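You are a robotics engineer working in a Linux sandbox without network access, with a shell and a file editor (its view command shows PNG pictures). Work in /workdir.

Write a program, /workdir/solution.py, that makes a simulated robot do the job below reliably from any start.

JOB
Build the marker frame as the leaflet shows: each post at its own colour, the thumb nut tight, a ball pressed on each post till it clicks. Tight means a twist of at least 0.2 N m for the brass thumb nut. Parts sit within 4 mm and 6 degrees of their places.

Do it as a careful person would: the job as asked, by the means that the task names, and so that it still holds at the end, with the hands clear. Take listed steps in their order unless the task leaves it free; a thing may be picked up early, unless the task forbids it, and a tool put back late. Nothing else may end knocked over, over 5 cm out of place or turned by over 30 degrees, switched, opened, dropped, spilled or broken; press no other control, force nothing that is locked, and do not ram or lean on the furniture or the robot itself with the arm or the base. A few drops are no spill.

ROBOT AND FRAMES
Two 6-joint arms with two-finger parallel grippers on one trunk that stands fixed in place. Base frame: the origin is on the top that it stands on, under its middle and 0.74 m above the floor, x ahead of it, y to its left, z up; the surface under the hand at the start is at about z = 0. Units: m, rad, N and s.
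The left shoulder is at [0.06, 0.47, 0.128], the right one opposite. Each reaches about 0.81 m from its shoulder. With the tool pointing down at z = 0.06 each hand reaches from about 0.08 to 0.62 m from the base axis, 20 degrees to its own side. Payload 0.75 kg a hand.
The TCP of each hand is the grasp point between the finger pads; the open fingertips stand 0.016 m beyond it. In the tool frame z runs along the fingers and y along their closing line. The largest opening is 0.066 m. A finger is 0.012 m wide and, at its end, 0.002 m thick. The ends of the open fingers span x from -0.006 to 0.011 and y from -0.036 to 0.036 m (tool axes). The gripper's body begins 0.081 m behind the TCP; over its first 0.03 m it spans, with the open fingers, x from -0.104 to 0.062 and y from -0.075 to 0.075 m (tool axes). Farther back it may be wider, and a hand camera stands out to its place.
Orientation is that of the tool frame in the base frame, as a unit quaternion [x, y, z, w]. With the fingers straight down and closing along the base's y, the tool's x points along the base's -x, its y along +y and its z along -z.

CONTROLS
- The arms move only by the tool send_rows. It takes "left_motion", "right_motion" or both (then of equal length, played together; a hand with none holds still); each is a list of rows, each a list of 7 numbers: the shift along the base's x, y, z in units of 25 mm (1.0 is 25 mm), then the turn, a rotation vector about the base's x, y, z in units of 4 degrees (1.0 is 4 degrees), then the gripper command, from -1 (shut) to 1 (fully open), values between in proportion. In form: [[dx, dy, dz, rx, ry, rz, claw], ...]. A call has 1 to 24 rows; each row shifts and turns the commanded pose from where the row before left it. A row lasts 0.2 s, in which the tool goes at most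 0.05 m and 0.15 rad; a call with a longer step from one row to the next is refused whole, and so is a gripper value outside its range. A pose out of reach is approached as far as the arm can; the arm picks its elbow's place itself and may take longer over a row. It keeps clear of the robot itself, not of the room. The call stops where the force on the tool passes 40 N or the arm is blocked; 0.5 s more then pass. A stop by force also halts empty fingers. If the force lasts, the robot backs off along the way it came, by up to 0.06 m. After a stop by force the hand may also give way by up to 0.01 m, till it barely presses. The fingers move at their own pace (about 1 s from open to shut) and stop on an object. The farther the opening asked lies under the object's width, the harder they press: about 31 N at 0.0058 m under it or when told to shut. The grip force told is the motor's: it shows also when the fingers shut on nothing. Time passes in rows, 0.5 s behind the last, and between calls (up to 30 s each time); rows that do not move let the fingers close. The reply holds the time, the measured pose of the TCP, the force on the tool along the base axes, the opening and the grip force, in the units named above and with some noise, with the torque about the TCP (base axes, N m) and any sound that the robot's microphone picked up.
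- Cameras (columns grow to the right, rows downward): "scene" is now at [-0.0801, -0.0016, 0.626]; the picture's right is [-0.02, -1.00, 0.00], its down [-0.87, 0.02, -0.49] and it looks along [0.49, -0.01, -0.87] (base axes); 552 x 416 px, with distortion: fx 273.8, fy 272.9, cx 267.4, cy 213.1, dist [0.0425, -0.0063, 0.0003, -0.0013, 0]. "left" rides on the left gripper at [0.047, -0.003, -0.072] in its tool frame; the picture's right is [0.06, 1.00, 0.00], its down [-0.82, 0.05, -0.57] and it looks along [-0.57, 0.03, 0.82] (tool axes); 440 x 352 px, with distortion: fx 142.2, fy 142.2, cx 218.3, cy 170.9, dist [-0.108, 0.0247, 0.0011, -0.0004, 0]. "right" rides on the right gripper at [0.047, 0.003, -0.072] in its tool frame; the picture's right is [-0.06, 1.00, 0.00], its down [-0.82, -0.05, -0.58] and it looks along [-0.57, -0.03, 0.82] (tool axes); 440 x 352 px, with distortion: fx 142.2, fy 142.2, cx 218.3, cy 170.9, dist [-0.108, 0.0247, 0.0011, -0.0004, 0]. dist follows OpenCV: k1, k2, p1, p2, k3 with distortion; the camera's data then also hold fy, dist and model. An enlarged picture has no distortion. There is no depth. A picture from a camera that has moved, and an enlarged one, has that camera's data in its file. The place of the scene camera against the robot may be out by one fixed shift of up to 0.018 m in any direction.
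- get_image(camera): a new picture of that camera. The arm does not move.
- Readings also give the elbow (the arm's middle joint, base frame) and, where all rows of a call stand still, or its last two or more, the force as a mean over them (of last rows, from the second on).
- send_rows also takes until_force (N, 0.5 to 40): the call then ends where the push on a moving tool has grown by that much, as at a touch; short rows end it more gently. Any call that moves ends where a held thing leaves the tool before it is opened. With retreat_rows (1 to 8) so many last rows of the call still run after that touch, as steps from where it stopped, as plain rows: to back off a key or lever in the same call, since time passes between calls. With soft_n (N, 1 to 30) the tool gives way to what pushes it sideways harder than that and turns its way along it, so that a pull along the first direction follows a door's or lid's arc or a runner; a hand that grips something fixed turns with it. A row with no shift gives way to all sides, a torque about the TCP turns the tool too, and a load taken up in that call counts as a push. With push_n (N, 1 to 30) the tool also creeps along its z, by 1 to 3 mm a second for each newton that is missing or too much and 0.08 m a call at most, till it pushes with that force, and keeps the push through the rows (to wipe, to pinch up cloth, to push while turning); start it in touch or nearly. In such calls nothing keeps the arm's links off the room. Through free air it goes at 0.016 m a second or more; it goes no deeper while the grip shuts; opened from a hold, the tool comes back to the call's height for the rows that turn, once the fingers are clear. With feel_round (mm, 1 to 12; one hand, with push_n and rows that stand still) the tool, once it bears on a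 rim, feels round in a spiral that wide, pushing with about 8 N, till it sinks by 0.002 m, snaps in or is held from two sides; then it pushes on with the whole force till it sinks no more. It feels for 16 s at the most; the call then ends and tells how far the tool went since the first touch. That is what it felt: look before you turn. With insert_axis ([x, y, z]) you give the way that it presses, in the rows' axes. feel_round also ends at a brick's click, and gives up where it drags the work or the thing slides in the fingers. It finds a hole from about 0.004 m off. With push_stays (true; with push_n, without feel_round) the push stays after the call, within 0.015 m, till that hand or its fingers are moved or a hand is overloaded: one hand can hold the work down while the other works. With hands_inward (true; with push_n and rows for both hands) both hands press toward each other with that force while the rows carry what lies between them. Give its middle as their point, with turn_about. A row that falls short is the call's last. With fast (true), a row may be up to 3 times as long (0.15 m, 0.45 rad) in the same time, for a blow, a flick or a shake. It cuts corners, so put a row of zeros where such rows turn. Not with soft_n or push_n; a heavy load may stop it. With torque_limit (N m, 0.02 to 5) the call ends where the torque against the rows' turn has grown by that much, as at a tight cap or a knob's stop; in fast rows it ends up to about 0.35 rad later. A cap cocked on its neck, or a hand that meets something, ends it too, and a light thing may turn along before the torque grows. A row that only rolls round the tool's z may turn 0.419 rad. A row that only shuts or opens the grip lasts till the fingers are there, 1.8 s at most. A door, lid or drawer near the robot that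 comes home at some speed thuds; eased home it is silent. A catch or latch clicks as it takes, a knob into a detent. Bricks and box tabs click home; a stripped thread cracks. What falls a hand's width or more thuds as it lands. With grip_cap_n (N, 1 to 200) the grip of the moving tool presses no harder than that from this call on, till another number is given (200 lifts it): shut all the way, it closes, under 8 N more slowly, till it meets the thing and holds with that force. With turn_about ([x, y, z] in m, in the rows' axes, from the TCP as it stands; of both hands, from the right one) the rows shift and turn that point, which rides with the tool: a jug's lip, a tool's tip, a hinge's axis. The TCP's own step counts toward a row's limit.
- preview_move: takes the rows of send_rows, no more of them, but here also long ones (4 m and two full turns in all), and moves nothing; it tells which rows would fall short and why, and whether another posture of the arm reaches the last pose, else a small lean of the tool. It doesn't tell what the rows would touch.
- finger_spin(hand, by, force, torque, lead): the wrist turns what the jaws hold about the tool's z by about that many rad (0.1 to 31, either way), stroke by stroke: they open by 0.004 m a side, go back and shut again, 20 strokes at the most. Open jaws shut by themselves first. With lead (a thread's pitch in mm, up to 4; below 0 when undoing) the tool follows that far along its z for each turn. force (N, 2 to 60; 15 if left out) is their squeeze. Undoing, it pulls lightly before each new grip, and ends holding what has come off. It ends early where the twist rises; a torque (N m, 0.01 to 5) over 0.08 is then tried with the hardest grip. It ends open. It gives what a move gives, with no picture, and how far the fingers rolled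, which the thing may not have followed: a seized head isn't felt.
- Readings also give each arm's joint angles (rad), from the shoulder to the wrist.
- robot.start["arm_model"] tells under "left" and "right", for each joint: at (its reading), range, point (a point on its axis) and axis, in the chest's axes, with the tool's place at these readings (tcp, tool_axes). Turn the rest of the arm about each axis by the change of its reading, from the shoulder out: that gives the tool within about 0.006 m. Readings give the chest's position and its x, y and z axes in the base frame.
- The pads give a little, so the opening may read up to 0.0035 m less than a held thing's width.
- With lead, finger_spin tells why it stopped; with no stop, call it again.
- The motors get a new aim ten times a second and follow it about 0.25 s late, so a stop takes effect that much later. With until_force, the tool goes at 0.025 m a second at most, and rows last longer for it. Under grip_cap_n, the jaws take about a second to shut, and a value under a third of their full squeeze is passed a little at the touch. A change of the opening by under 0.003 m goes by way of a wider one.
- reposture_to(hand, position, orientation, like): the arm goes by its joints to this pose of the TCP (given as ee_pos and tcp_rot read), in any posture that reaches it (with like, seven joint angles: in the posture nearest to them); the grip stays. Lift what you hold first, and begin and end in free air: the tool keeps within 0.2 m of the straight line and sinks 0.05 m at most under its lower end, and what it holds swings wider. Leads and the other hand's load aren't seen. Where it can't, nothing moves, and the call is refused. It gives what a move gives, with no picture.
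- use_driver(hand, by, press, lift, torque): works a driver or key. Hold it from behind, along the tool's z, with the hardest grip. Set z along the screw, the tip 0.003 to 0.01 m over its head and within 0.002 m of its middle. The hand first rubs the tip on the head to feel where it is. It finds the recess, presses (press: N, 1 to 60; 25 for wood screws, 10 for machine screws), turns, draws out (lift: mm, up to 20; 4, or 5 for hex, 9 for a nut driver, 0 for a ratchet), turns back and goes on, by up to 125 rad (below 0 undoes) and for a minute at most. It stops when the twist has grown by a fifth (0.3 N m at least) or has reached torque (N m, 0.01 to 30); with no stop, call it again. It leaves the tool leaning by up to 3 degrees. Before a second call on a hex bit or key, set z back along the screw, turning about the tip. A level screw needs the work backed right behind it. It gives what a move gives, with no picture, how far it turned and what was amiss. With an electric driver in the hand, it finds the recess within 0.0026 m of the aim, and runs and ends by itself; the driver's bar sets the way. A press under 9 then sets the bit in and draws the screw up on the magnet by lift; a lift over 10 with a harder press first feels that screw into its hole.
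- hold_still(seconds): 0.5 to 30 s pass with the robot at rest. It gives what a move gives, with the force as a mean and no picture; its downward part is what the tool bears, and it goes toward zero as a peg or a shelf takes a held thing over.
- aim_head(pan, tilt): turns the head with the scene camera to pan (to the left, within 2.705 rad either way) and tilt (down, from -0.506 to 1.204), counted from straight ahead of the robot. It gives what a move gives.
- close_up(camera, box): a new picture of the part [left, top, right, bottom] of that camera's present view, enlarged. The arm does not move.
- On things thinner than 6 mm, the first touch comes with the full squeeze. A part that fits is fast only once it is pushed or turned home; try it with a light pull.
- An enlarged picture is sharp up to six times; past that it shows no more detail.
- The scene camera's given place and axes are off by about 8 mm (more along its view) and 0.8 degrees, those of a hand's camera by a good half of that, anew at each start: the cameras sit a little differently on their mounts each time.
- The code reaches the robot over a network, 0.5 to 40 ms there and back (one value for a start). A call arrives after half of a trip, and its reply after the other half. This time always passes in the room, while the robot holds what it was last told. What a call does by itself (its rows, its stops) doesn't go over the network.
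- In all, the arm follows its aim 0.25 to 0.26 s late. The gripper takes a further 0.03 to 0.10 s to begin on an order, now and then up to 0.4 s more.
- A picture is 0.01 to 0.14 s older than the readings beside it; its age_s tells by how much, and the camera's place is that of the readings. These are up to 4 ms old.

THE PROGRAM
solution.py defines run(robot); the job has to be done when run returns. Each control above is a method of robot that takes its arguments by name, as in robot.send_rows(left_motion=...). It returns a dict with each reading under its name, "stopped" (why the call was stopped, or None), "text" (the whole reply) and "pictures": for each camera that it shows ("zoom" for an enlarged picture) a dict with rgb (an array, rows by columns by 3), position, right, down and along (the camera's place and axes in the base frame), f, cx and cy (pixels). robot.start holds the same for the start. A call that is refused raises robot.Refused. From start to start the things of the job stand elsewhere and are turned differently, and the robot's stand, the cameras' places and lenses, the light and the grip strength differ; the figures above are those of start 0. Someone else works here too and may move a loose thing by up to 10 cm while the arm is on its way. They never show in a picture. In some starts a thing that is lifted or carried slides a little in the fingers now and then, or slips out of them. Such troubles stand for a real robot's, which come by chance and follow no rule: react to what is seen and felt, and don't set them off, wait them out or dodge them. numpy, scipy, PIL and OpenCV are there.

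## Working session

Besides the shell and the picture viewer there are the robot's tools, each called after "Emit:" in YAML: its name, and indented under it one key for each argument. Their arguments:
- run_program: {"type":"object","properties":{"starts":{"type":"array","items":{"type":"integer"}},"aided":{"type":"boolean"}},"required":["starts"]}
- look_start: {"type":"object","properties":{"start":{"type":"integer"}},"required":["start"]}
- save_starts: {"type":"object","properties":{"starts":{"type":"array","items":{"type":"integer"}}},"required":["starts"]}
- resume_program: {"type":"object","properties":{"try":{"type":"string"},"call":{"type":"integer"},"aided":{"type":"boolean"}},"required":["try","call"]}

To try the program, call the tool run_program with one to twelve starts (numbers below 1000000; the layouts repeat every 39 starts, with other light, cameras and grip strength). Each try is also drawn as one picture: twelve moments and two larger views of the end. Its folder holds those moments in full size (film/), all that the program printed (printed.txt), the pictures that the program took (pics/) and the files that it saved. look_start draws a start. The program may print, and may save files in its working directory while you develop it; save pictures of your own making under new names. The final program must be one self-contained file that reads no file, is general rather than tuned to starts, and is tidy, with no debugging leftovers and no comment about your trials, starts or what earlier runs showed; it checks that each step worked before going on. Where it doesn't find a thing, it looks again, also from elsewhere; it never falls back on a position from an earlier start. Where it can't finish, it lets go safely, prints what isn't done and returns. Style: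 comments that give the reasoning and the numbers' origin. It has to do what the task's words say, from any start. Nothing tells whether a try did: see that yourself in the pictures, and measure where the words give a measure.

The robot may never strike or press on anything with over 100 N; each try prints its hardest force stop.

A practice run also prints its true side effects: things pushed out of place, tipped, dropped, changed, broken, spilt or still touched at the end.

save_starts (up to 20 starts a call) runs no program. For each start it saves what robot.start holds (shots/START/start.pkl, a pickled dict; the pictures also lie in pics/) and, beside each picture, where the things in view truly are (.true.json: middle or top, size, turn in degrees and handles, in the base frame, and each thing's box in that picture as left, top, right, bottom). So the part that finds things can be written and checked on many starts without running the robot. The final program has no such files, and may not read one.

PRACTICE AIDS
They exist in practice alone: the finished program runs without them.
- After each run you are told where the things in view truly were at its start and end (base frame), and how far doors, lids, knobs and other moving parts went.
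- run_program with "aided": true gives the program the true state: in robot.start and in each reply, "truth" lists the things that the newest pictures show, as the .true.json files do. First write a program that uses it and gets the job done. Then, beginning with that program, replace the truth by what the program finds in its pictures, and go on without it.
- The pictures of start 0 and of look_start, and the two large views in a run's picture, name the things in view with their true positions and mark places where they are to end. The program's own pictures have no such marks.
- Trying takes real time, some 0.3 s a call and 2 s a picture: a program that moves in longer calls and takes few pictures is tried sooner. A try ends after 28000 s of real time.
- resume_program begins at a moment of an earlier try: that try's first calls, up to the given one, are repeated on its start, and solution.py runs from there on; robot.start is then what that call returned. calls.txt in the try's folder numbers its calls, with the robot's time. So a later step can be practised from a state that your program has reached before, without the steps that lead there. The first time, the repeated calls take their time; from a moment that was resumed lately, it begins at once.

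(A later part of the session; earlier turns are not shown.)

Emit:
run_program:
  starts: [39,41,48,51,53,58,60,63,65,69,71,72]

```text
start 39: the program ran to its end; ended at 1088 s after 967 calls; force stops 0; side effects: none; picture: runs/024_start39/film.png
truly, at the start (base frame, m): marker plate middle [0.311, 0.036, 0.055], turned -5.0 degrees; bubble level middle [0.412, 0.227, 0.009], turned 167.0 degrees; cross bar middle [0.394, -0.27, 0.015], turned 84.0 degrees; medium blue post middle [0.188, 0.253, 0.04], turned -74.0 degrees; short yellow post middle [0.175, 0.296, 0.03], turned -74.0 degrees; long red post middle [0.287, 0.234, 0.05], turned -74.0 degrees; medium blue post middle [0.274, 0.277, 0.04], turned -74.0 degrees; short yellow post middle [0.2, 0.209, 0.03], turned -74.0 degrees; long red post middle [0.262, 0.321, 0.05], turned -74.0 degrees; brass thumb nut middle [0.242, -0.372, 0.007], turned -90.0 degrees; marker ball middle [0.102, -0.083, 0.015], turned 171.0 degrees; marker ball middle [0.133, -0.221, 0.015], turned -135.0 degrees; marker ball middle [0.223, -0.296, 0.025], turned -156.0 degrees; marker ball middle [0.198, -0.071, 0.015], turned -87.0 degrees; marker ball middle [0.272, -0.226, 0.025], turned -113.0 degrees; marker ball middle [0.28, -0.309, 0.025], turned 69.0 degrees
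truly, at the end (base frame, m): marker plate middle [0.326, -0.015, 0.055], turned -31.0 degrees; bubble level middle [0.379, -0.046, 0.023], turned 33.0 degrees; cross bar middle [0.342, -0.025, 0.099], turned -32.0 degrees; medium blue post middle [0.351, 0.027, 0.05], turned -134.0 degrees; short yellow post middle [0.175, 0.296, 0.03], turned -74.0 degrees; long red post middle [0.287, 0.234, 0.05], turned -74.0 degrees; medium blue post middle [0.237, -0.017, 0.05], turned -120.0 degrees; short yellow post middle [0.366, -0.094, 0.04], turned -60.0 degrees; long red post middle [0.286, 0.065, 0.06], turned -120.0 degrees; brass thumb nut middle [0.326, -0.015, 0.109], turned 102.0 degrees; marker ball middle [0.351, 0.027, 0.094], turned -173.0 degrees; marker ball middle [0.133, -0.221, 0.015], turned -135.0 degrees; marker ball middle [0.223, -0.296, 0.025], turned -156.0 degrees; marker ball middle [0.286, 0.065, 0.114], turned -104.0 degrees; marker ball middle [0.366, -0.094, 0.074], turned -100.0 degrees; marker ball middle [0.237, -0.017, 0.094], turned 114.0 degrees
Setback: row 1 steps farther than a row can; nothing moved
Setback: row 1 steps farther than a row can; nothing moved
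Setback: no nut is to be found
Setback: no nut is to be found
Setback: no nut is to be found
Setback: no nut is to be found
Setback: no nut is to be found
Setback: no nut is to be found
Not done: thumb nut; red post at (96, 0) mm on the bar; yellow post at (-58, 0) mm on the bar; ball on the red post at (96, 0) mm on the bar; ball on the yellow post at (-58, 0) mm on the bar; tightening the nut

start 41: the program ran to its end; ended at 1255 s after 1048 calls; force stops 0; side effects: none; picture: runs/024_start41/film.png
truly, at the start (base frame, m): marker plate middle [0.286, 0.047, 0.055], turned -95.0 degrees; bubble level middle [0.363, 0.238, 0.009], turned -103.0 degrees; cross bar middle [0.419, -0.196, 0.015], turned -72.0 degrees; medium blue post middle [0.19, 0.303, 0.04], turned -80.0 degrees; short yellow post middle [0.182, 0.347, 0.03], turned -80.0 degrees; long red post middle [0.286, 0.275, 0.05], turned -80.0 degrees; medium blue post middle [0.278, 0.319, 0.04], turned -80.0 degrees; short yellow post middle [0.198, 0.259, 0.03], turned -80.0 degrees; long red post middle [0.27, 0.363, 0.05], turned -80.0 degrees; brass thumb nut middle [0.195, -0.327, 0.013], turned 175.0 degrees; marker ball middle [0.105, 0.026, 0.015], turned 20.0 degrees; marker ball middle [0.065, -0.156, 0.015], turned 115.0 degrees; marker ball middle [0.099, -0.27, 0.015], turned -152.0 degrees; marker ball middle [0.27, -0.132, 0.025], turned -93.0 degrees; marker ball middle [0.267, -0.182, 0.025], turned -93.0 degrees; marker ball middle [0.264, -0.232, 0.025], turned -93.0 degrees
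truly, at the end (base frame, m): marker plate middle [0.286, 0.047, 0.055], turned -95.0 degrees; bubble level middle [0.28, -0.015, 0.023], turned 159.0 degrees; cross bar middle [0.284, 0.028, 0.099], turned -95.0 degrees; medium blue post middle [0.245, 0.126, 0.05], turned -100.0 degrees; short yellow post middle [0.291, 0.104, 0.122], turned 156.0 degrees; long red post middle [0.341, 0.117, 0.06], turned -56.0 degrees; medium blue post middle [0.333, 0.042, 0.05], turned -25.0 degrees; short yellow post middle [0.231, -0.024, 0.04], turned -85.0 degrees; long red post middle [0.276, -0.048, 0.142], turned 153.0 degrees; brass thumb nut middle [0.286, 0.047, 0.103], turned 149.0 degrees; marker ball middle [0.105, 0.026, 0.015], turned 20.0 degrees; marker ball middle [0.276, -0.048, 0.196], turned 126.0 degrees; marker ball middle [0.245, 0.126, 0.094], turned -37.0 degrees; marker ball middle [0.341, 0.117, 0.114], turned -67.0 degrees; marker ball middle [0.333, 0.042, 0.094], turned -97.0 degrees; marker ball middle [0.231, -0.024, 0.074], turned -38.0 degrees
Setback: the level is not to be made out in the fingers
Setback: the ball lies otherwise than it seemed from afar
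Setback: row 1 steps farther than a row can; nothing moved
Setback: row 1 steps farther than a row can; nothing moved
Setback: row 1 steps farther than a row can; nothing moved
Setback: row 1 steps farther than a row can; nothing moved
Setback: row 1 steps farther than a row can; nothing moved
Setback: row 1 steps farther than a row can; nothing moved
Setback: row 1 steps farther than a row can; nothing moved
Setback: row 1 steps farther than a row can; nothing moved
Setback: row 1 steps farther than a row can; nothing moved
Setback: row 1 steps farther than a row can; nothing moved
Not done: ball on the yellow post at (-58, 0) mm on the bar

start 48: the program ran to its end; ended at 518 s after 511 calls; force stops 0; side effects: mf ball3 is still touched; picture: runs/024_start48/film.png
truly, at the start (base frame, m): marker plate middle [0.321, 0.12, 0.055], turned -9.0 degrees; bubble level middle [0.247, 0.497, 0.009], turned 118.0 degrees; cross bar middle [0.388, -0.089, 0.023], turned 48.0 degrees; medium blue post middle [0.168, 0.36, 0.04], turned -95.0 degrees; short yellow post middle [0.172, 0.405, 0.03], turned -95.0 degrees; long red post middle [0.253, 0.307, 0.05], turned -95.0 degrees; medium blue post middle [0.257, 0.352, 0.04], turned -95.0 degrees; short yellow post middle [0.164, 0.315, 0.03], turned -95.0 degrees; long red post middle [0.261, 0.397, 0.05], turned -95.0 degrees; brass thumb nut middle [0.181, -0.262, 0.007], turned -124.0 degrees; marker ball middle [0.182, 0.083, 0.015], turned 85.0 degrees; marker ball middle [0.114, -0.116, 0.015], turned -38.0 degrees; marker ball middle [0.228, -0.133, 0.025], turned -52.0 degrees; marker ball middle [0.298, -0.01, 0.025], turned -93.0 degrees; marker ball middle [0.296, -0.059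, 0.025], turned -93.0 degrees; marker ball middle [0.293, -0.109, 0.025], turned -93.0 degrees
truly, at the end (base frame, m): marker plate middle [0.321, 0.12, 0.055], turned -9.0 degrees; bubble level middle [0.382, 0.11, 0.023], turned 94.0 degrees; cross bar middle [0.388, -0.089, 0.023], turned 48.0 degrees; medium blue post middle [0.239, 0.086, 0.05], turned -121.0 degrees; short yellow post middle [0.172, 0.405, 0.03], turned -95.0 degrees; long red post middle [0.255, 0.18, 0.06], turned -93.0 degrees; medium blue post middle [0.329, 0.168, 0.05], turned -121.0 degrees; short yellow post middle [0.387, 0.061, 0.04], turned 120.0 degrees; long red post middle [0.261, 0.397, 0.05], turned -95.0 degrees; brass thumb nut middle [0.181, -0.262, 0.007], turned -124.0 degrees; marker ball middle [0.182, 0.083, 0.015], turned 85.0 degrees; marker ball middle [0.114, -0.116, 0.015], turned -38.0 degrees; marker ball middle [0.228, -0.132, 0.025], turned -52.0 degrees; marker ball middle [0.393, 0.303, 0.05], turned -82.0 degrees; marker ball middle [0.296, -0.059, 0.025], turned -93.0 degrees; marker ball middle [0.293, -0.109, 0.025], turned -93.0 degrees
Setback: the ball is not to be made out in the fingers
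Setback: the ball is not to be made out in the fingers
Setback: the ball is not to be made out in the fingers
Setback: the ball is not to be made out in the fingers
Setback: the ball is not to be made out in the fingers
Setback: the ball is not to be made out in the fingers
Setback: the ball is not to be made out in the fingers
Setback: the ball is not to be made out in the fingers
Setback: the ball is not to be made out in the fingers
Setback: the ball is not to be made out in the fingers
Setback: the ball is not to be made out in the fingers
Not done: ball on the red post at (-75, 48) mm on the plate; ball on the blue post at (0, 48) mm on the plate; ball on the yellow post at (75, -48) mm on the plate; ball on the blue post at (-75, -48) mm on the plate; cross bar; thumb nut; red post at (96, 0) mm on the bar; yellow post at (-58, 0) mm on the bar; ball on the red post at (96, 0) mm on the bar; ball on the yellow post at (-58, 0) mm on the bar; tightening the nut

start 51: the program ran to its end; ended at 1166 s after 1143 calls; force stops 0; side effects: none; picture: runs/024_start51/film.png
truly, at the start (base frame, m): marker plate middle [0.289, 0.24, 0.055], turned -89.0 degrees; bubble level middle [0.393, 0.251, 0.009], turned -3.0 degrees; cross bar middle [0.117, 0.17, 0.015], turned 40.0 degrees; medium blue post middle [0.254, 0.538, 0.04], turned -112.0 degrees; short yellow post middle [0.271, 0.579, 0.03], turned -112.0 degrees; long red post middle [0.32, 0.462, 0.05], turned -112.0 degrees; medium blue post middle [0.337, 0.503, 0.04], turned -112.0 degrees; short yellow post middle [0.237, 0.496, 0.03], turned -112.0 degrees; long red post middle [0.354, 0.545, 0.05], turned -112.0 degrees; brass thumb nut middle [0.313, -0.086, 0.017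], turned -48.0 degrees; marker ball middle [0.207, 0.025, 0.015], turned -158.0 degrees; marker ball middle [0.08, 0.027, 0.015], turned -124.0 degrees; marker ball middle [0.092, -0.031, 0.015], turned -79.0 degrees; marker ball middle [0.35, 0.1, 0.025], turned -175.0 degrees; marker ball middle [0.34, 0.031, 0.025], turned -97.0 degrees; marker ball middle [0.349, -0.045, 0.025], turned -13.0 degrees
truly, at the end (base frame, m): marker plate middle [0.289, 0.24, 0.055], turned -89.0 degrees; bubble level middle [0.29, 0.177, 0.023], turned 103.0 degrees; cross bar middle [0.289, 0.221, 0.099], turned -90.0 degrees; medium blue post middle [0.24, 0.314, 0.05], turned -173.0 degrees; short yellow post middle [0.242, 0.164, 0.04], turned 158.0 degrees; long red post middle [0.29, 0.145, 0.142], turned -160.0 degrees; medium blue post middle [0.337, 0.24, 0.05], turned -171.0 degrees; short yellow post middle [0.289, 0.298, 0.122], turned -35.0 degrees; long red post middle [0.336, 0.315, 0.06], turned -176.0 degrees; brass thumb nut middle [0.289, 0.24, 0.103], turned 137.0 degrees; marker ball middle [0.289, 0.298, 0.156], turned -127.0 degrees; marker ball middle [0.29, 0.145, 0.196], turned -47.0 degrees; marker ball middle [0.242, 0.164, 0.074], turned 14.0 degrees; marker ball middle [0.336, 0.315, 0.114], turned -144.0 degrees; marker ball middle [0.337, 0.24, 0.094], turned -83.0 degrees; marker ball middle [0.24, 0.314, 0.094], turned 1.0 degrees
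Setback: the ball lies otherwise than it seemed from afar
The marker frame is built.

start 53: the program ran to its end; ended at 1531 s after 1448 calls; force stops 0; side effects: none; picture: runs/024_start53/film.png
truly, at the start (base frame, m): marker plate middle [0.345, 0.127, 0.055], turned -66.0 degrees; bubble level middle [0.272, 0.475, 0.009], turned -27.0 degrees; cross bar middle [0.403, -0.173, 0.022], turned -30.0 degrees; medium blue post middle [0.23, 0.375, 0.04], turned -90.0 degrees; short yellow post middle [0.23, 0.42, 0.03], turned -90.0 degrees; long red post middle [0.32, 0.33, 0.05], turned -90.0 degrees; medium blue post middle [0.32, 0.375, 0.04], turned -90.0 degrees; short yellow post middle [0.23, 0.33, 0.03], turned -90.0 degrees; long red post middle [0.32, 0.42, 0.05], turned -90.0 degrees; brass thumb nut middle [0.266, -0.307, 0.007], turned -126.0 degrees; marker ball middle [0.111, 0.046, 0.015], turned 176.0 degrees; marker ball middle [0.172, -0.11, 0.015], turned -20.0 degrees; marker ball middle [0.244, -0.198, 0.025], turned -85.0 degrees; marker ball middle [0.285, -0.094, 0.025], turned -85.0 degrees; marker ball middle [0.29, -0.144, 0.025], turned -85.0 degrees; marker ball middle [0.294, -0.194, 0.025], turned -85.0 degrees
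truly, at the end (base frame, m): marker plate middle [0.345, 0.127, 0.055], turned -66.0 degrees; bubble level middle [0.37, 0.07, 0.023], turned 176.0 degrees; cross bar middle [0.353, 0.11, 0.099], turned -66.0 degrees; medium blue post middle [0.271, 0.176, 0.05], turned 86.0 degrees; short yellow post middle [0.322, 0.18, 0.122], turned 114.0 degrees; long red post middle [0.384, 0.041, 0.142], turned -140.0 degrees; medium blue post middle [0.389, 0.146, 0.05], turned 26.0 degrees; short yellow post middle [0.332, 0.039, 0.04], turned -126.0 degrees; long red post middle [0.359, 0.215, 0.06], turned -81.0 degrees; brass thumb nut middle [0.345, 0.127, 0.103], turned 130.0 degrees; marker ball middle [0.359, 0.215, 0.114], turned -129.0 degrees; marker ball middle [0.389, 0.146, 0.094], turned -11.0 degrees; marker ball middle [0.384, 0.041, 0.196], turned 29.0 degrees; marker ball middle [0.332, 0.039, 0.074], turned -76.0 degrees; marker ball middle [0.271, 0.176, 0.094], turned -121.0 degrees; marker ball middle [0.322, 0.18, 0.156], turned 178.0 degrees
Setback: the red has moved
Setback: the bar is not to be made out in the fingers
Setback: the bar is not to be made out in the fingers
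Setback: the bar is not to be made out in the fingers
Setback: the bar is not to be made out in the fingers
The marker frame is built.

start 58: the program ran to its end; ended at 0 s after 13 calls; force stops 0; side effects: none; picture: runs/024_start58/film.png
truly, at the start (base frame, m): marker plate middle [0.18, 0.018, 0.055], turned 149.0 degrees; bubble level middle [0.346, 0.158, 0.009], turned 118.0 degrees; cross bar middle [0.355, -0.122, 0.015], turned 92.0 degrees; medium blue post middle [0.192, 0.291, 0.04], turned -70.0 degrees; short yellow post middle [0.176, 0.333, 0.03], turned -70.0 degrees; long red post middle [0.292, 0.279, 0.05], turned -70.0 degrees; medium blue post middle [0.276, 0.322, 0.04], turned -70.0 degrees; short yellow post middle [0.207, 0.248, 0.03], turned -70.0 degrees; long red post middle [0.26, 0.364, 0.05], turned -70.0 degrees; brass thumb nut middle [0.079, -0.323, 0.007], turned 61.0 degrees; marker ball middle [0.055, -0.124, 0.015], turned 2.0 degrees; marker ball middle [0.118, -0.182, 0.013], turned -41.0 degrees; marker ball middle [0.088, -0.247, 0.015], turned -89.0 degrees; marker ball middle [0.207, -0.129, 0.025], turned 158.0 degrees; marker ball middle [0.22, -0.2, 0.025], turned -90.0 degrees; marker ball middle [0.196, -0.263, 0.025], turned -64.0 degrees
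truly, at the end (base frame, m): marker plate middle [0.18, 0.018, 0.055], turned 149.0 degrees; bubble level middle [0.346, 0.158, 0.009], turned 118.0 degrees; cross bar middle [0.355, -0.122, 0.015], turned 92.0 degrees; medium blue post middle [0.192, 0.291, 0.04], turned -70.0 degrees; short yellow post middle [0.176, 0.333, 0.03], turned -70.0 degrees; long red post middle [0.292, 0.279, 0.05], turned -70.0 degrees; medium blue post middle [0.276, 0.322, 0.04], turned -70.0 degrees; short yellow post middle [0.207, 0.248, 0.03], turned -70.0 degrees; long red post middle [0.26, 0.364, 0.05], turned -70.0 degrees; brass thumb nut middle [0.079, -0.323, 0.007], turned 61.0 degrees; marker ball middle [0.055, -0.124, 0.015], turned 2.0 degrees; marker ball middle [0.118, -0.182, 0.013], turned -41.0 degrees; marker ball middle [0.088, -0.247, 0.015], turned -89.0 degrees; marker ball middle [0.207, -0.129, 0.025], turned 158.0 degrees; marker ball middle [0.22, -0.2, 0.025], turned -90.0 degrees; marker ball middle [0.196, -0.263, 0.025], turned -64.0 degrees
Setback: 1.003030303030303 is not a number from -1 to 1
Setback: 1.003030303030303 is not a number from -1 to 1
Setback: 1.003030303030303 is not a number from -1 to 1
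Setback: 1.003030303030303 is not a number from -1 to 1
Setback: 1.003030303030303 is not a number from -1 to 1
Setback: 1.003030303030303 is not a number from -1 to 1
Setback: 1.003030303030303 is not a number from -1 to 1
Setback: 1.003030303030303 is not a number from -1 to 1
Setback: 1.003030303030303 is not a number from -1 to 1
Setback: 1.003030303030303 is not a number from -1 to 1
Setback: 1.003030303030303 is not a number from -1 to 1
Not done: bubble level; red post at (-75, 48) mm on the plate; blue post at (0, 48) mm on the plate; yellow post at (75, -48) mm on the plate; blue post at (-75, -48) mm on the plate; ball on the red post at (-75, 48) mm on the plate; ball on the blue post at (0, 48) mm on the plate; ball on the yellow post at (75, -48) mm on the plate; ball on the blue post at (-75, -48) mm on the plate; cross bar; thumb nut; red post at (96, 0) mm on the bar; yellow post at (-58, 0) mm on the bar; ball on the red post at (96, 0) mm on the bar; ball on the yellow post at (-58, 0) mm on the bar; tightening the nut

start 60: the program ran to its end; ended at 1223 s after 1176 calls; force stops 0; side effects: none; picture: runs/024_start60/film.png
truly, at the start (base frame, m): marker plate middle [0.261, 0.065, 0.055], turned -1.0 degrees; bubble level middle [0.156, 0.263, 0.027], turned 26.0 degrees; cross bar middle [0.073, -0.159, 0.015], turned 133.0 degrees; medium blue post middle [0.156, 0.328, 0.04], turned -122.0 degrees; short yellow post middle [0.18, 0.366, 0.03], turned -122.0 degrees; long red post middle [0.208, 0.242, 0.05], turned -122.0 degrees; medium blue post middle [0.232, 0.281, 0.04], turned -122.0 degrees; short yellow post middle [0.132, 0.29, 0.03], turned -122.0 degrees; long red post middle [0.256, 0.319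, 0.05], turned -122.0 degrees; brass thumb nut middle [0.171, -0.298, 0.007], turned 146.0 degrees; marker ball middle [0.131, -0.004, 0.015], turned 44.0 degrees; marker ball middle [0.295, -0.124, 0.025], turned -81.0 degrees; marker ball middle [0.303, -0.174, 0.025], turned -81.0 degrees; marker ball middle [0.336, -0.067, 0.025], turned -81.0 degrees; marker ball middle [0.345, -0.116, 0.025], turned -81.0 degrees; marker ball middle [0.353, -0.165, 0.025], turned -81.0 degrees
truly, at the end (base frame, m): marker plate middle [0.261, 0.065, 0.055], turned -1.0 degrees; bubble level middle [0.322, 0.064, 0.023], turned 70.0 degrees; cross bar middle [0.279, 0.064, 0.099], turned -2.0 degrees; medium blue post middle [0.184, 0.018, 0.05], turned -154.0 degrees; short yellow post middle [0.203, 0.066, 0.122], turned -154.0 degrees; long red post middle [0.186, 0.115, 0.06], turned -93.0 degrees; medium blue post middle [0.262, 0.113, 0.05], turned -107.0 degrees; long red post middle [0.355, 0.062, 0.142], turned -139.0 degrees; brass thumb nut middle [0.261, 0.065, 0.103], turned 85.0 degrees; marker ball middle [0.262, 0.113, 0.094], turned 14.0 degrees; marker ball middle [0.334, 0.015, 0.074], turned -82.0 degrees; marker ball middle [0.184, 0.018, 0.094], turned -52.0 degrees; marker ball middle [0.186, 0.115, 0.114], turned -81.0 degrees; marker ball middle [0.355, 0.062, 0.196], turned -66.0 degrees; marker ball middle [0.203, 0.066, 0.156], turned -52.0 degrees; flat sieve middle [0.28, -0.57, 0.02], turned -90.0 degrees
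Setback: the nut is not where it was seen
The marker frame is built.

start 63: the program ran to its end; ended at 1105 s after 995 calls; force stops 0; side effects: none; picture: runs/024_start63/film.png
truly, at the start (base frame, m): marker plate middle [0.204, 0.24, 0.055], turned -78.0 degrees; bubble level middle [0.256, 0.592, 0.009], turned -103.0 degrees; cross bar middle [0.443, -0.07, 0.015], turned 102.0 degrees; medium blue post middle [0.239, 0.476, 0.04], turned -91.0 degrees; short yellow post middle [0.239, 0.521, 0.03], turned -91.0 degrees; long red post middle [0.328, 0.429, 0.05], turned -91.0 degrees; medium blue post middle [0.329, 0.474, 0.04], turned -91.0 degrees; short yellow post middle [0.238, 0.431, 0.03], turned -91.0 degrees; long red post middle [0.329, 0.519, 0.05], turned -91.0 degrees; brass thumb nut middle [0.099, -0.035, 0.007], turned -56.0 degrees; marker ball middle [0.008, 0.136, 0.015], turned 100.0 degrees; marker ball middle [0.153, 0.023, 0.015], turned -30.0 degrees; marker ball middle [0.162, -0.087, 0.015], turned -54.0 degrees; marker ball middle [0.25, 0.06, 0.025], turned 90.0 degrees; marker ball middle [0.27, 0.0, 0.025], turned -90.0 degrees; marker ball middle [0.299, -0.084, 0.025], turned -52.0 degrees
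truly, at the end (base frame, m): marker plate middle [0.204, 0.24, 0.055], turned -78.0 degrees; bubble level middle [0.217, 0.18, 0.023], turned 151.0 degrees; cross bar middle [0.208, 0.222, 0.099], turned -78.0 degrees; medium blue post middle [0.142, 0.304, 0.05], turned -167.0 degrees; short yellow post middle [0.191, 0.297, 0.122], turned 59.0 degrees; long red post middle [0.224, 0.148, 0.142], turned -141.0 degrees; medium blue post middle [0.251, 0.25, 0.05], turned -157.0 degrees; short yellow post middle [0.173, 0.157, 0.04], turned -107.0 degrees; long red post middle [0.235, 0.324, 0.06], turned 178.0 degrees; brass thumb nut middle [0.204, 0.24, 0.103], turned 41.0 degrees; marker ball middle [0.191, 0.297, 0.156], turned -170.0 degrees; marker ball middle [0.251, 0.25, 0.094], turned 29.0 degrees; marker ball middle [0.224, 0.148, 0.196], turned -101.0 degrees; marker ball middle [0.173, 0.157, 0.074], turned 89.0 degrees; marker ball middle [0.235, 0.324, 0.114], turned -62.0 degrees; marker ball middle [0.141, 0.304, 0.094], turned -145.0 degrees
Setback: the yellow has moved
Setback: the ball lies otherwise than it seemed from afar
The marker frame is built.

start 65: the program ran to its end; ended at 1110 s after 1066 calls; force stops 0; side effects: none; picture: runs/024_start65/film.png
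truly, at the start (base frame, m): marker plate middle [0.275, 0.245, 0.055], turned -174.0 degrees; bubble level middle [0.142, 0.37, 0.009], turned 143.0 degrees; cross bar middle [0.429, 0.067, 0.015], turned 82.0 degrees; medium blue post middle [0.273, 0.48, 0.04], turned -55.0 degrees; short yellow post middle [0.247, 0.517, 0.03], turned -55.0 degrees; long red post middle [0.372, 0.495, 0.05], turned -55.0 degrees; medium blue post middle [0.346, 0.532, 0.04], turned -55.0 degrees; short yellow post middle [0.298, 0.443, 0.03], turned -55.0 degrees; long red post middle [0.321, 0.569, 0.05], turned -55.0 degrees; brass thumb nut middle [0.266, -0.188, 0.007], turned -39.0 degrees; marker ball middle [0.047, 0.183, 0.015], turned 160.0 degrees; marker ball middle [0.071, 0.079, 0.015], turned -2.0 degrees; marker ball middle [0.082, 0.019, 0.015], turned -98.0 degrees; marker ball middle [0.267, 0.055, 0.025], turned -89.0 degrees; marker ball middle [0.269, 0.005, 0.025], turned -89.0 degrees; marker ball middle [0.27, -0.045, 0.025], turned -89.0 degrees
truly, at the end (base frame, m): marker plate middle [0.275, 0.245, 0.055], turned -174.0 degrees; bubble level middle [0.213, 0.239, 0.023], turned 43.0 degrees; cross bar middle [0.256, 0.243, 0.099], turned -174.0 degrees; medium blue post middle [0.344, 0.3, 0.05], turned -80.0 degrees; short yellow post middle [0.332, 0.251, 0.122], turned 126.0 degrees; long red post middle [0.354, 0.205, 0.06], turned -78.0 degrees; medium blue post middle [0.28, 0.197, 0.05], turned -111.0 degrees; short yellow post middle [0.195, 0.285, 0.04], turned -80.0 degrees; long red post middle [0.18, 0.235, 0.142], turned -171.0 degrees; brass thumb nut middle [0.275, 0.245, 0.103], turned 133.0 degrees; marker ball middle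 [0.18, 0.235, 0.196], turned 151.0 degrees; marker ball middle [0.344, 0.3, 0.094], turned 19.0 degrees; marker ball middle [0.332, 0.251, 0.156], turned 43.0 degrees; marker ball middle [0.28, 0.197, 0.094], turned -67.0 degrees; marker ball middle [0.354, 0.205, 0.114], turned -68.0 degrees; marker ball middle [0.195, 0.285, 0.074], turned -37.0 degrees
Setback: the ball is not where it was seen
The marker frame is built.

start 69: the program ran to its end; ended at 1265 s after 1142 calls; force stops 0; side effects: none; picture: runs/024_start69/film.png
truly, at the start (base frame, m): marker plate middle [0.197, 0.009, 0.055], turned -27.0 degrees; bubble level middle [0.416, 0.181, 0.009], turned 131.0 degrees; cross bar middle [0.071, -0.232, 0.015], turned 103.0 degrees; medium blue post middle [0.206, 0.261, 0.04], turned -83.0 degrees; short yellow post middle [0.2, 0.306, 0.03], turned -83.0 degrees; long red post middle [0.301, 0.227, 0.05], turned -83.0 degrees; medium blue post middle [0.295, 0.272, 0.04], turned -83.0 degrees; short yellow post middle [0.211, 0.216, 0.03], turned -83.0 degrees; long red post middle [0.29, 0.317, 0.05], turned -83.0 degrees; brass thumb nut middle [0.168, -0.254, 0.007], turned -64.0 degrees; marker ball middle [0.169, -0.185, 0.015], turned -53.0 degrees; marker ball middle [0.253, -0.197, 0.025], turned -96.0 degrees; marker ball middle [0.193, -0.239, 0.014], turned -168.0 degrees; marker ball middle [0.308, -0.153, 0.025], turned -96.0 degrees; marker ball middle [0.303, -0.203, 0.025], turned -96.0 degrees; marker ball middle [0.291, -0.302, 0.025], turned -132.0 degrees
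truly, at the end (base frame, m): marker plate middle [0.198, 0.009, 0.055], turned -27.0 degrees; bubble level middle [0.253, -0.019, 0.023], turned 0.0 degrees; cross bar middle [0.214, 0.0, 0.099], turned -27.0 degrees; medium blue post middle [0.219, 0.051, 0.05], turned -154.0 degrees; short yellow post middle [0.146, 0.035, 0.122], turned -109.0 degrees; long red post middle [0.152, 0.086, 0.06], turned -107.0 degrees; medium blue post middle [0.109, -0.001, 0.05], turned -94.0 degrees; short yellow post middle [0.243, -0.068, 0.04], turned -141.0 degrees; long red post middle [0.282, -0.035, 0.142], turned -125.0 degrees; brass thumb nut middle [0.198, 0.009, 0.103], turned 104.0 degrees; marker ball middle [0.282, -0.035, 0.196], turned -109.0 degrees; marker ball middle [0.243, -0.068, 0.074], turned -62.0 degrees; marker ball middle [0.146, 0.035, 0.156], turned -82.0 degrees; marker ball middle [0.152, 0.086, 0.114], turned -78.0 degrees; marker ball middle [0.219, 0.051, 0.094], turned -47.0 degrees; marker ball middle [0.109, -0.001, 0.094], turned -110.0 degrees
Setback: the red has moved
Setback: the ball lies otherwise than it seemed from afar
The marker frame is built.

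start 71: the program ran to its end; ended at 1189 s after 1061 calls; force stops 0; side effects: none; picture: runs/024_start71/film.png
truly, at the start (base frame, m): marker plate middle [0.271, 0.133, 0.055], turned -154.0 degrees; bubble level middle [0.356, -0.027, 0.019], turned 154.0 degrees; cross bar middle [0.263, -0.282, 0.015], turned -173.0 degrees; medium blue post middle [0.266, 0.371, 0.04], turned -77.0 degrees; short yellow post middle [0.256, 0.415, 0.03], turned -77.0 degrees; long red post middle [0.364, 0.348, 0.05], turned -77.0 degrees; medium blue post middle [0.354, 0.392, 0.04], turned -77.0 degrees; short yellow post middle [0.277, 0.327, 0.03], turned -77.0 degrees; long red post middle [0.344, 0.435, 0.05], turned -77.0 degrees; brass thumb nut middle [0.265, -0.201, 0.017], turned -88.0 degrees; marker ball middle [0.064, 0.082, 0.015], turned -165.0 degrees; marker ball middle [0.09, -0.035, 0.015], turned -130.0 degrees; marker ball middle [0.238, -0.147, 0.025], turned -88.0 degrees; marker ball middle [0.232, -0.022, 0.025], turned 36.0 degrees; marker ball middle [0.286, -0.095, 0.025], turned -88.0 degrees; marker ball middle [0.288, -0.145, 0.025], turned -88.0 degrees
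truly, at the end (base frame, m): marker plate middle [0.271, 0.133, 0.055], turned -154.0 degrees; bubble level middle [0.215, 0.105, 0.023], turned -105.0 degrees; cross bar middle [0.254, 0.125, 0.099], turned -154.0 degrees; medium blue post middle [0.292, 0.09, 0.05], turned -112.0 degrees; short yellow post middle [0.322, 0.159, 0.122], turned -110.0 degrees; long red post middle [0.185, 0.091, 0.142], turned -126.0 degrees; medium blue post middle [0.317, 0.209, 0.05], turned -81.0 degrees; short yellow post middle [0.182, 0.143, 0.04], turned -112.0 degrees; long red post middle [0.359, 0.123, 0.06], turned -97.0 degrees; brass thumb nut middle [0.271, 0.133, 0.103], turned -45.0 degrees; marker ball middle [0.292, 0.09, 0.094], turned -139.0 degrees; marker ball middle [0.182, 0.143, 0.074], turned -45.0 degrees; marker ball middle [0.322, 0.159, 0.156], turned -61.0 degrees; marker ball middle [0.359, 0.123, 0.114], turned 59.0 degrees; marker ball middle [0.317, 0.209, 0.094], turned -63.0 degrees; marker ball middle [0.185, 0.091, 0.196], turned -16.0 degrees
Setback: the level is not to be made out in the fingers
The marker frame is built.

start 72: the program ran to its end; ended at 1095 s after 999 calls; force stops 0; side effects: none; picture: runs/024_start72/film.png
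truly, at the start (base frame, m): marker plate middle [0.293, -0.017, 0.055], turned 11.0 degrees; bubble level middle [0.146, 0.097, 0.009], turned 60.0 degrees; cross bar middle [0.418, -0.349, 0.024], turned -55.0 degrees; medium blue post middle [0.286, 0.316, 0.04], turned -120.0 degrees; short yellow post middle [0.308, 0.355, 0.03], turned -120.0 degrees; long red post middle [0.342, 0.233, 0.05], turned -120.0 degrees; medium blue post middle [0.364, 0.272, 0.04], turned -120.0 degrees; short yellow post middle [0.264, 0.277, 0.03], turned -120.0 degrees; long red post middle [0.386, 0.311, 0.05], turned -120.0 degrees; brass thumb nut middle [0.188, -0.349, 0.007], turned -97.0 degrees; marker ball middle [0.257, -0.19, 0.025], turned -82.0 degrees; marker ball middle [0.146, -0.158, 0.015], turned 161.0 degrees; marker ball middle [0.182, -0.217, 0.015], turned 31.0 degrees; marker ball middle [0.307, -0.184, 0.025], turned -82.0 degrees; marker ball middle [0.313, -0.233, 0.025], turned -82.0 degrees; marker ball middle [0.32, -0.283, 0.025], turned -82.0 degrees
truly, at the end (base frame, m): marker plate middle [0.293, -0.017, 0.055], turned 11.0 degrees; bubble level middle [0.353, -0.004, 0.023], turned -49.0 degrees; cross bar middle [0.31, -0.014, 0.099], turned 11.0 degrees; medium blue post middle [0.283, 0.03, 0.05], turned -154.0 degrees; short yellow post middle [0.235, -0.029, 0.122], turned -169.0 degrees; long red post middle [0.385, 0.001, 0.142], turned -124.0 degrees; medium blue post middle [0.228, -0.079, 0.05], turned -108.0 degrees; short yellow post middle [0.375, -0.05, 0.04], turned -124.0 degrees; long red post middle [0.21, 0.015, 0.06], turned -124.0 degrees; brass thumb nut middle [0.293, -0.017, 0.103], turned 71.0 degrees;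 marker ball middle [0.375, -0.05, 0.074], turned -115.0 degrees; marker ball middle [0.385, 0.001, 0.196], turned 80.0 degrees; marker ball middle [0.235, -0.029, 0.156], turned -18.0 degrees; marker ball middle [0.283, 0.03, 0.094], turned -57.0 degrees; marker ball middle [0.21, 0.015, 0.114], turned -87.0 degrees; marker ball middle [0.228, -0.079, 0.094], turned -10.0 degrees
The marker frame is built.
```

```bash
cd /workdir && ls && ls src dev && wc -l src/*.py
```

```text
dev
pics
runs
shots
solution.py
src
src_014
start0
view
dev:
_snap.py
ba0.py
c1.py
c2.py
ed.py
emb.py
f1.py
f2.py
geo.py
hook.py
k1.py
k2.py
k3.py
k4.py
k5.py
k6.py
kin.py
l2.py
lay.py
lib.py
m1.py
mk.sh
mont.py
p3.py
p4.py
p5.py
pl1.pkl
pl1.py
pl2.pkl
pl2.py
s1.py
s2.py
s3.py
s4.py
s5.py
st.py
sz.py
t1.py
t2.py
t3.py
t4.py
t5.py
t6.py
t7.py
t8.py
t_common.py
tail_cal.py
tail_run.py
v1.py

src:
a_geometry.py
b_models.py
c_vision.py
d_arm.py
e_planning.py
f_calibration.py
g_survey.py
h_job.py
z_main.py
  288 src/a_geometry.py
  104 src/b_models.py
  250 src/c_vision.py
  164 src/d_arm.py
  284 src/e_planning.py
   61 src/f_calibration.py
  269 src/g_survey.py
  430 src/h_job.py
    6 src/z_main.py
 1856 total
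```

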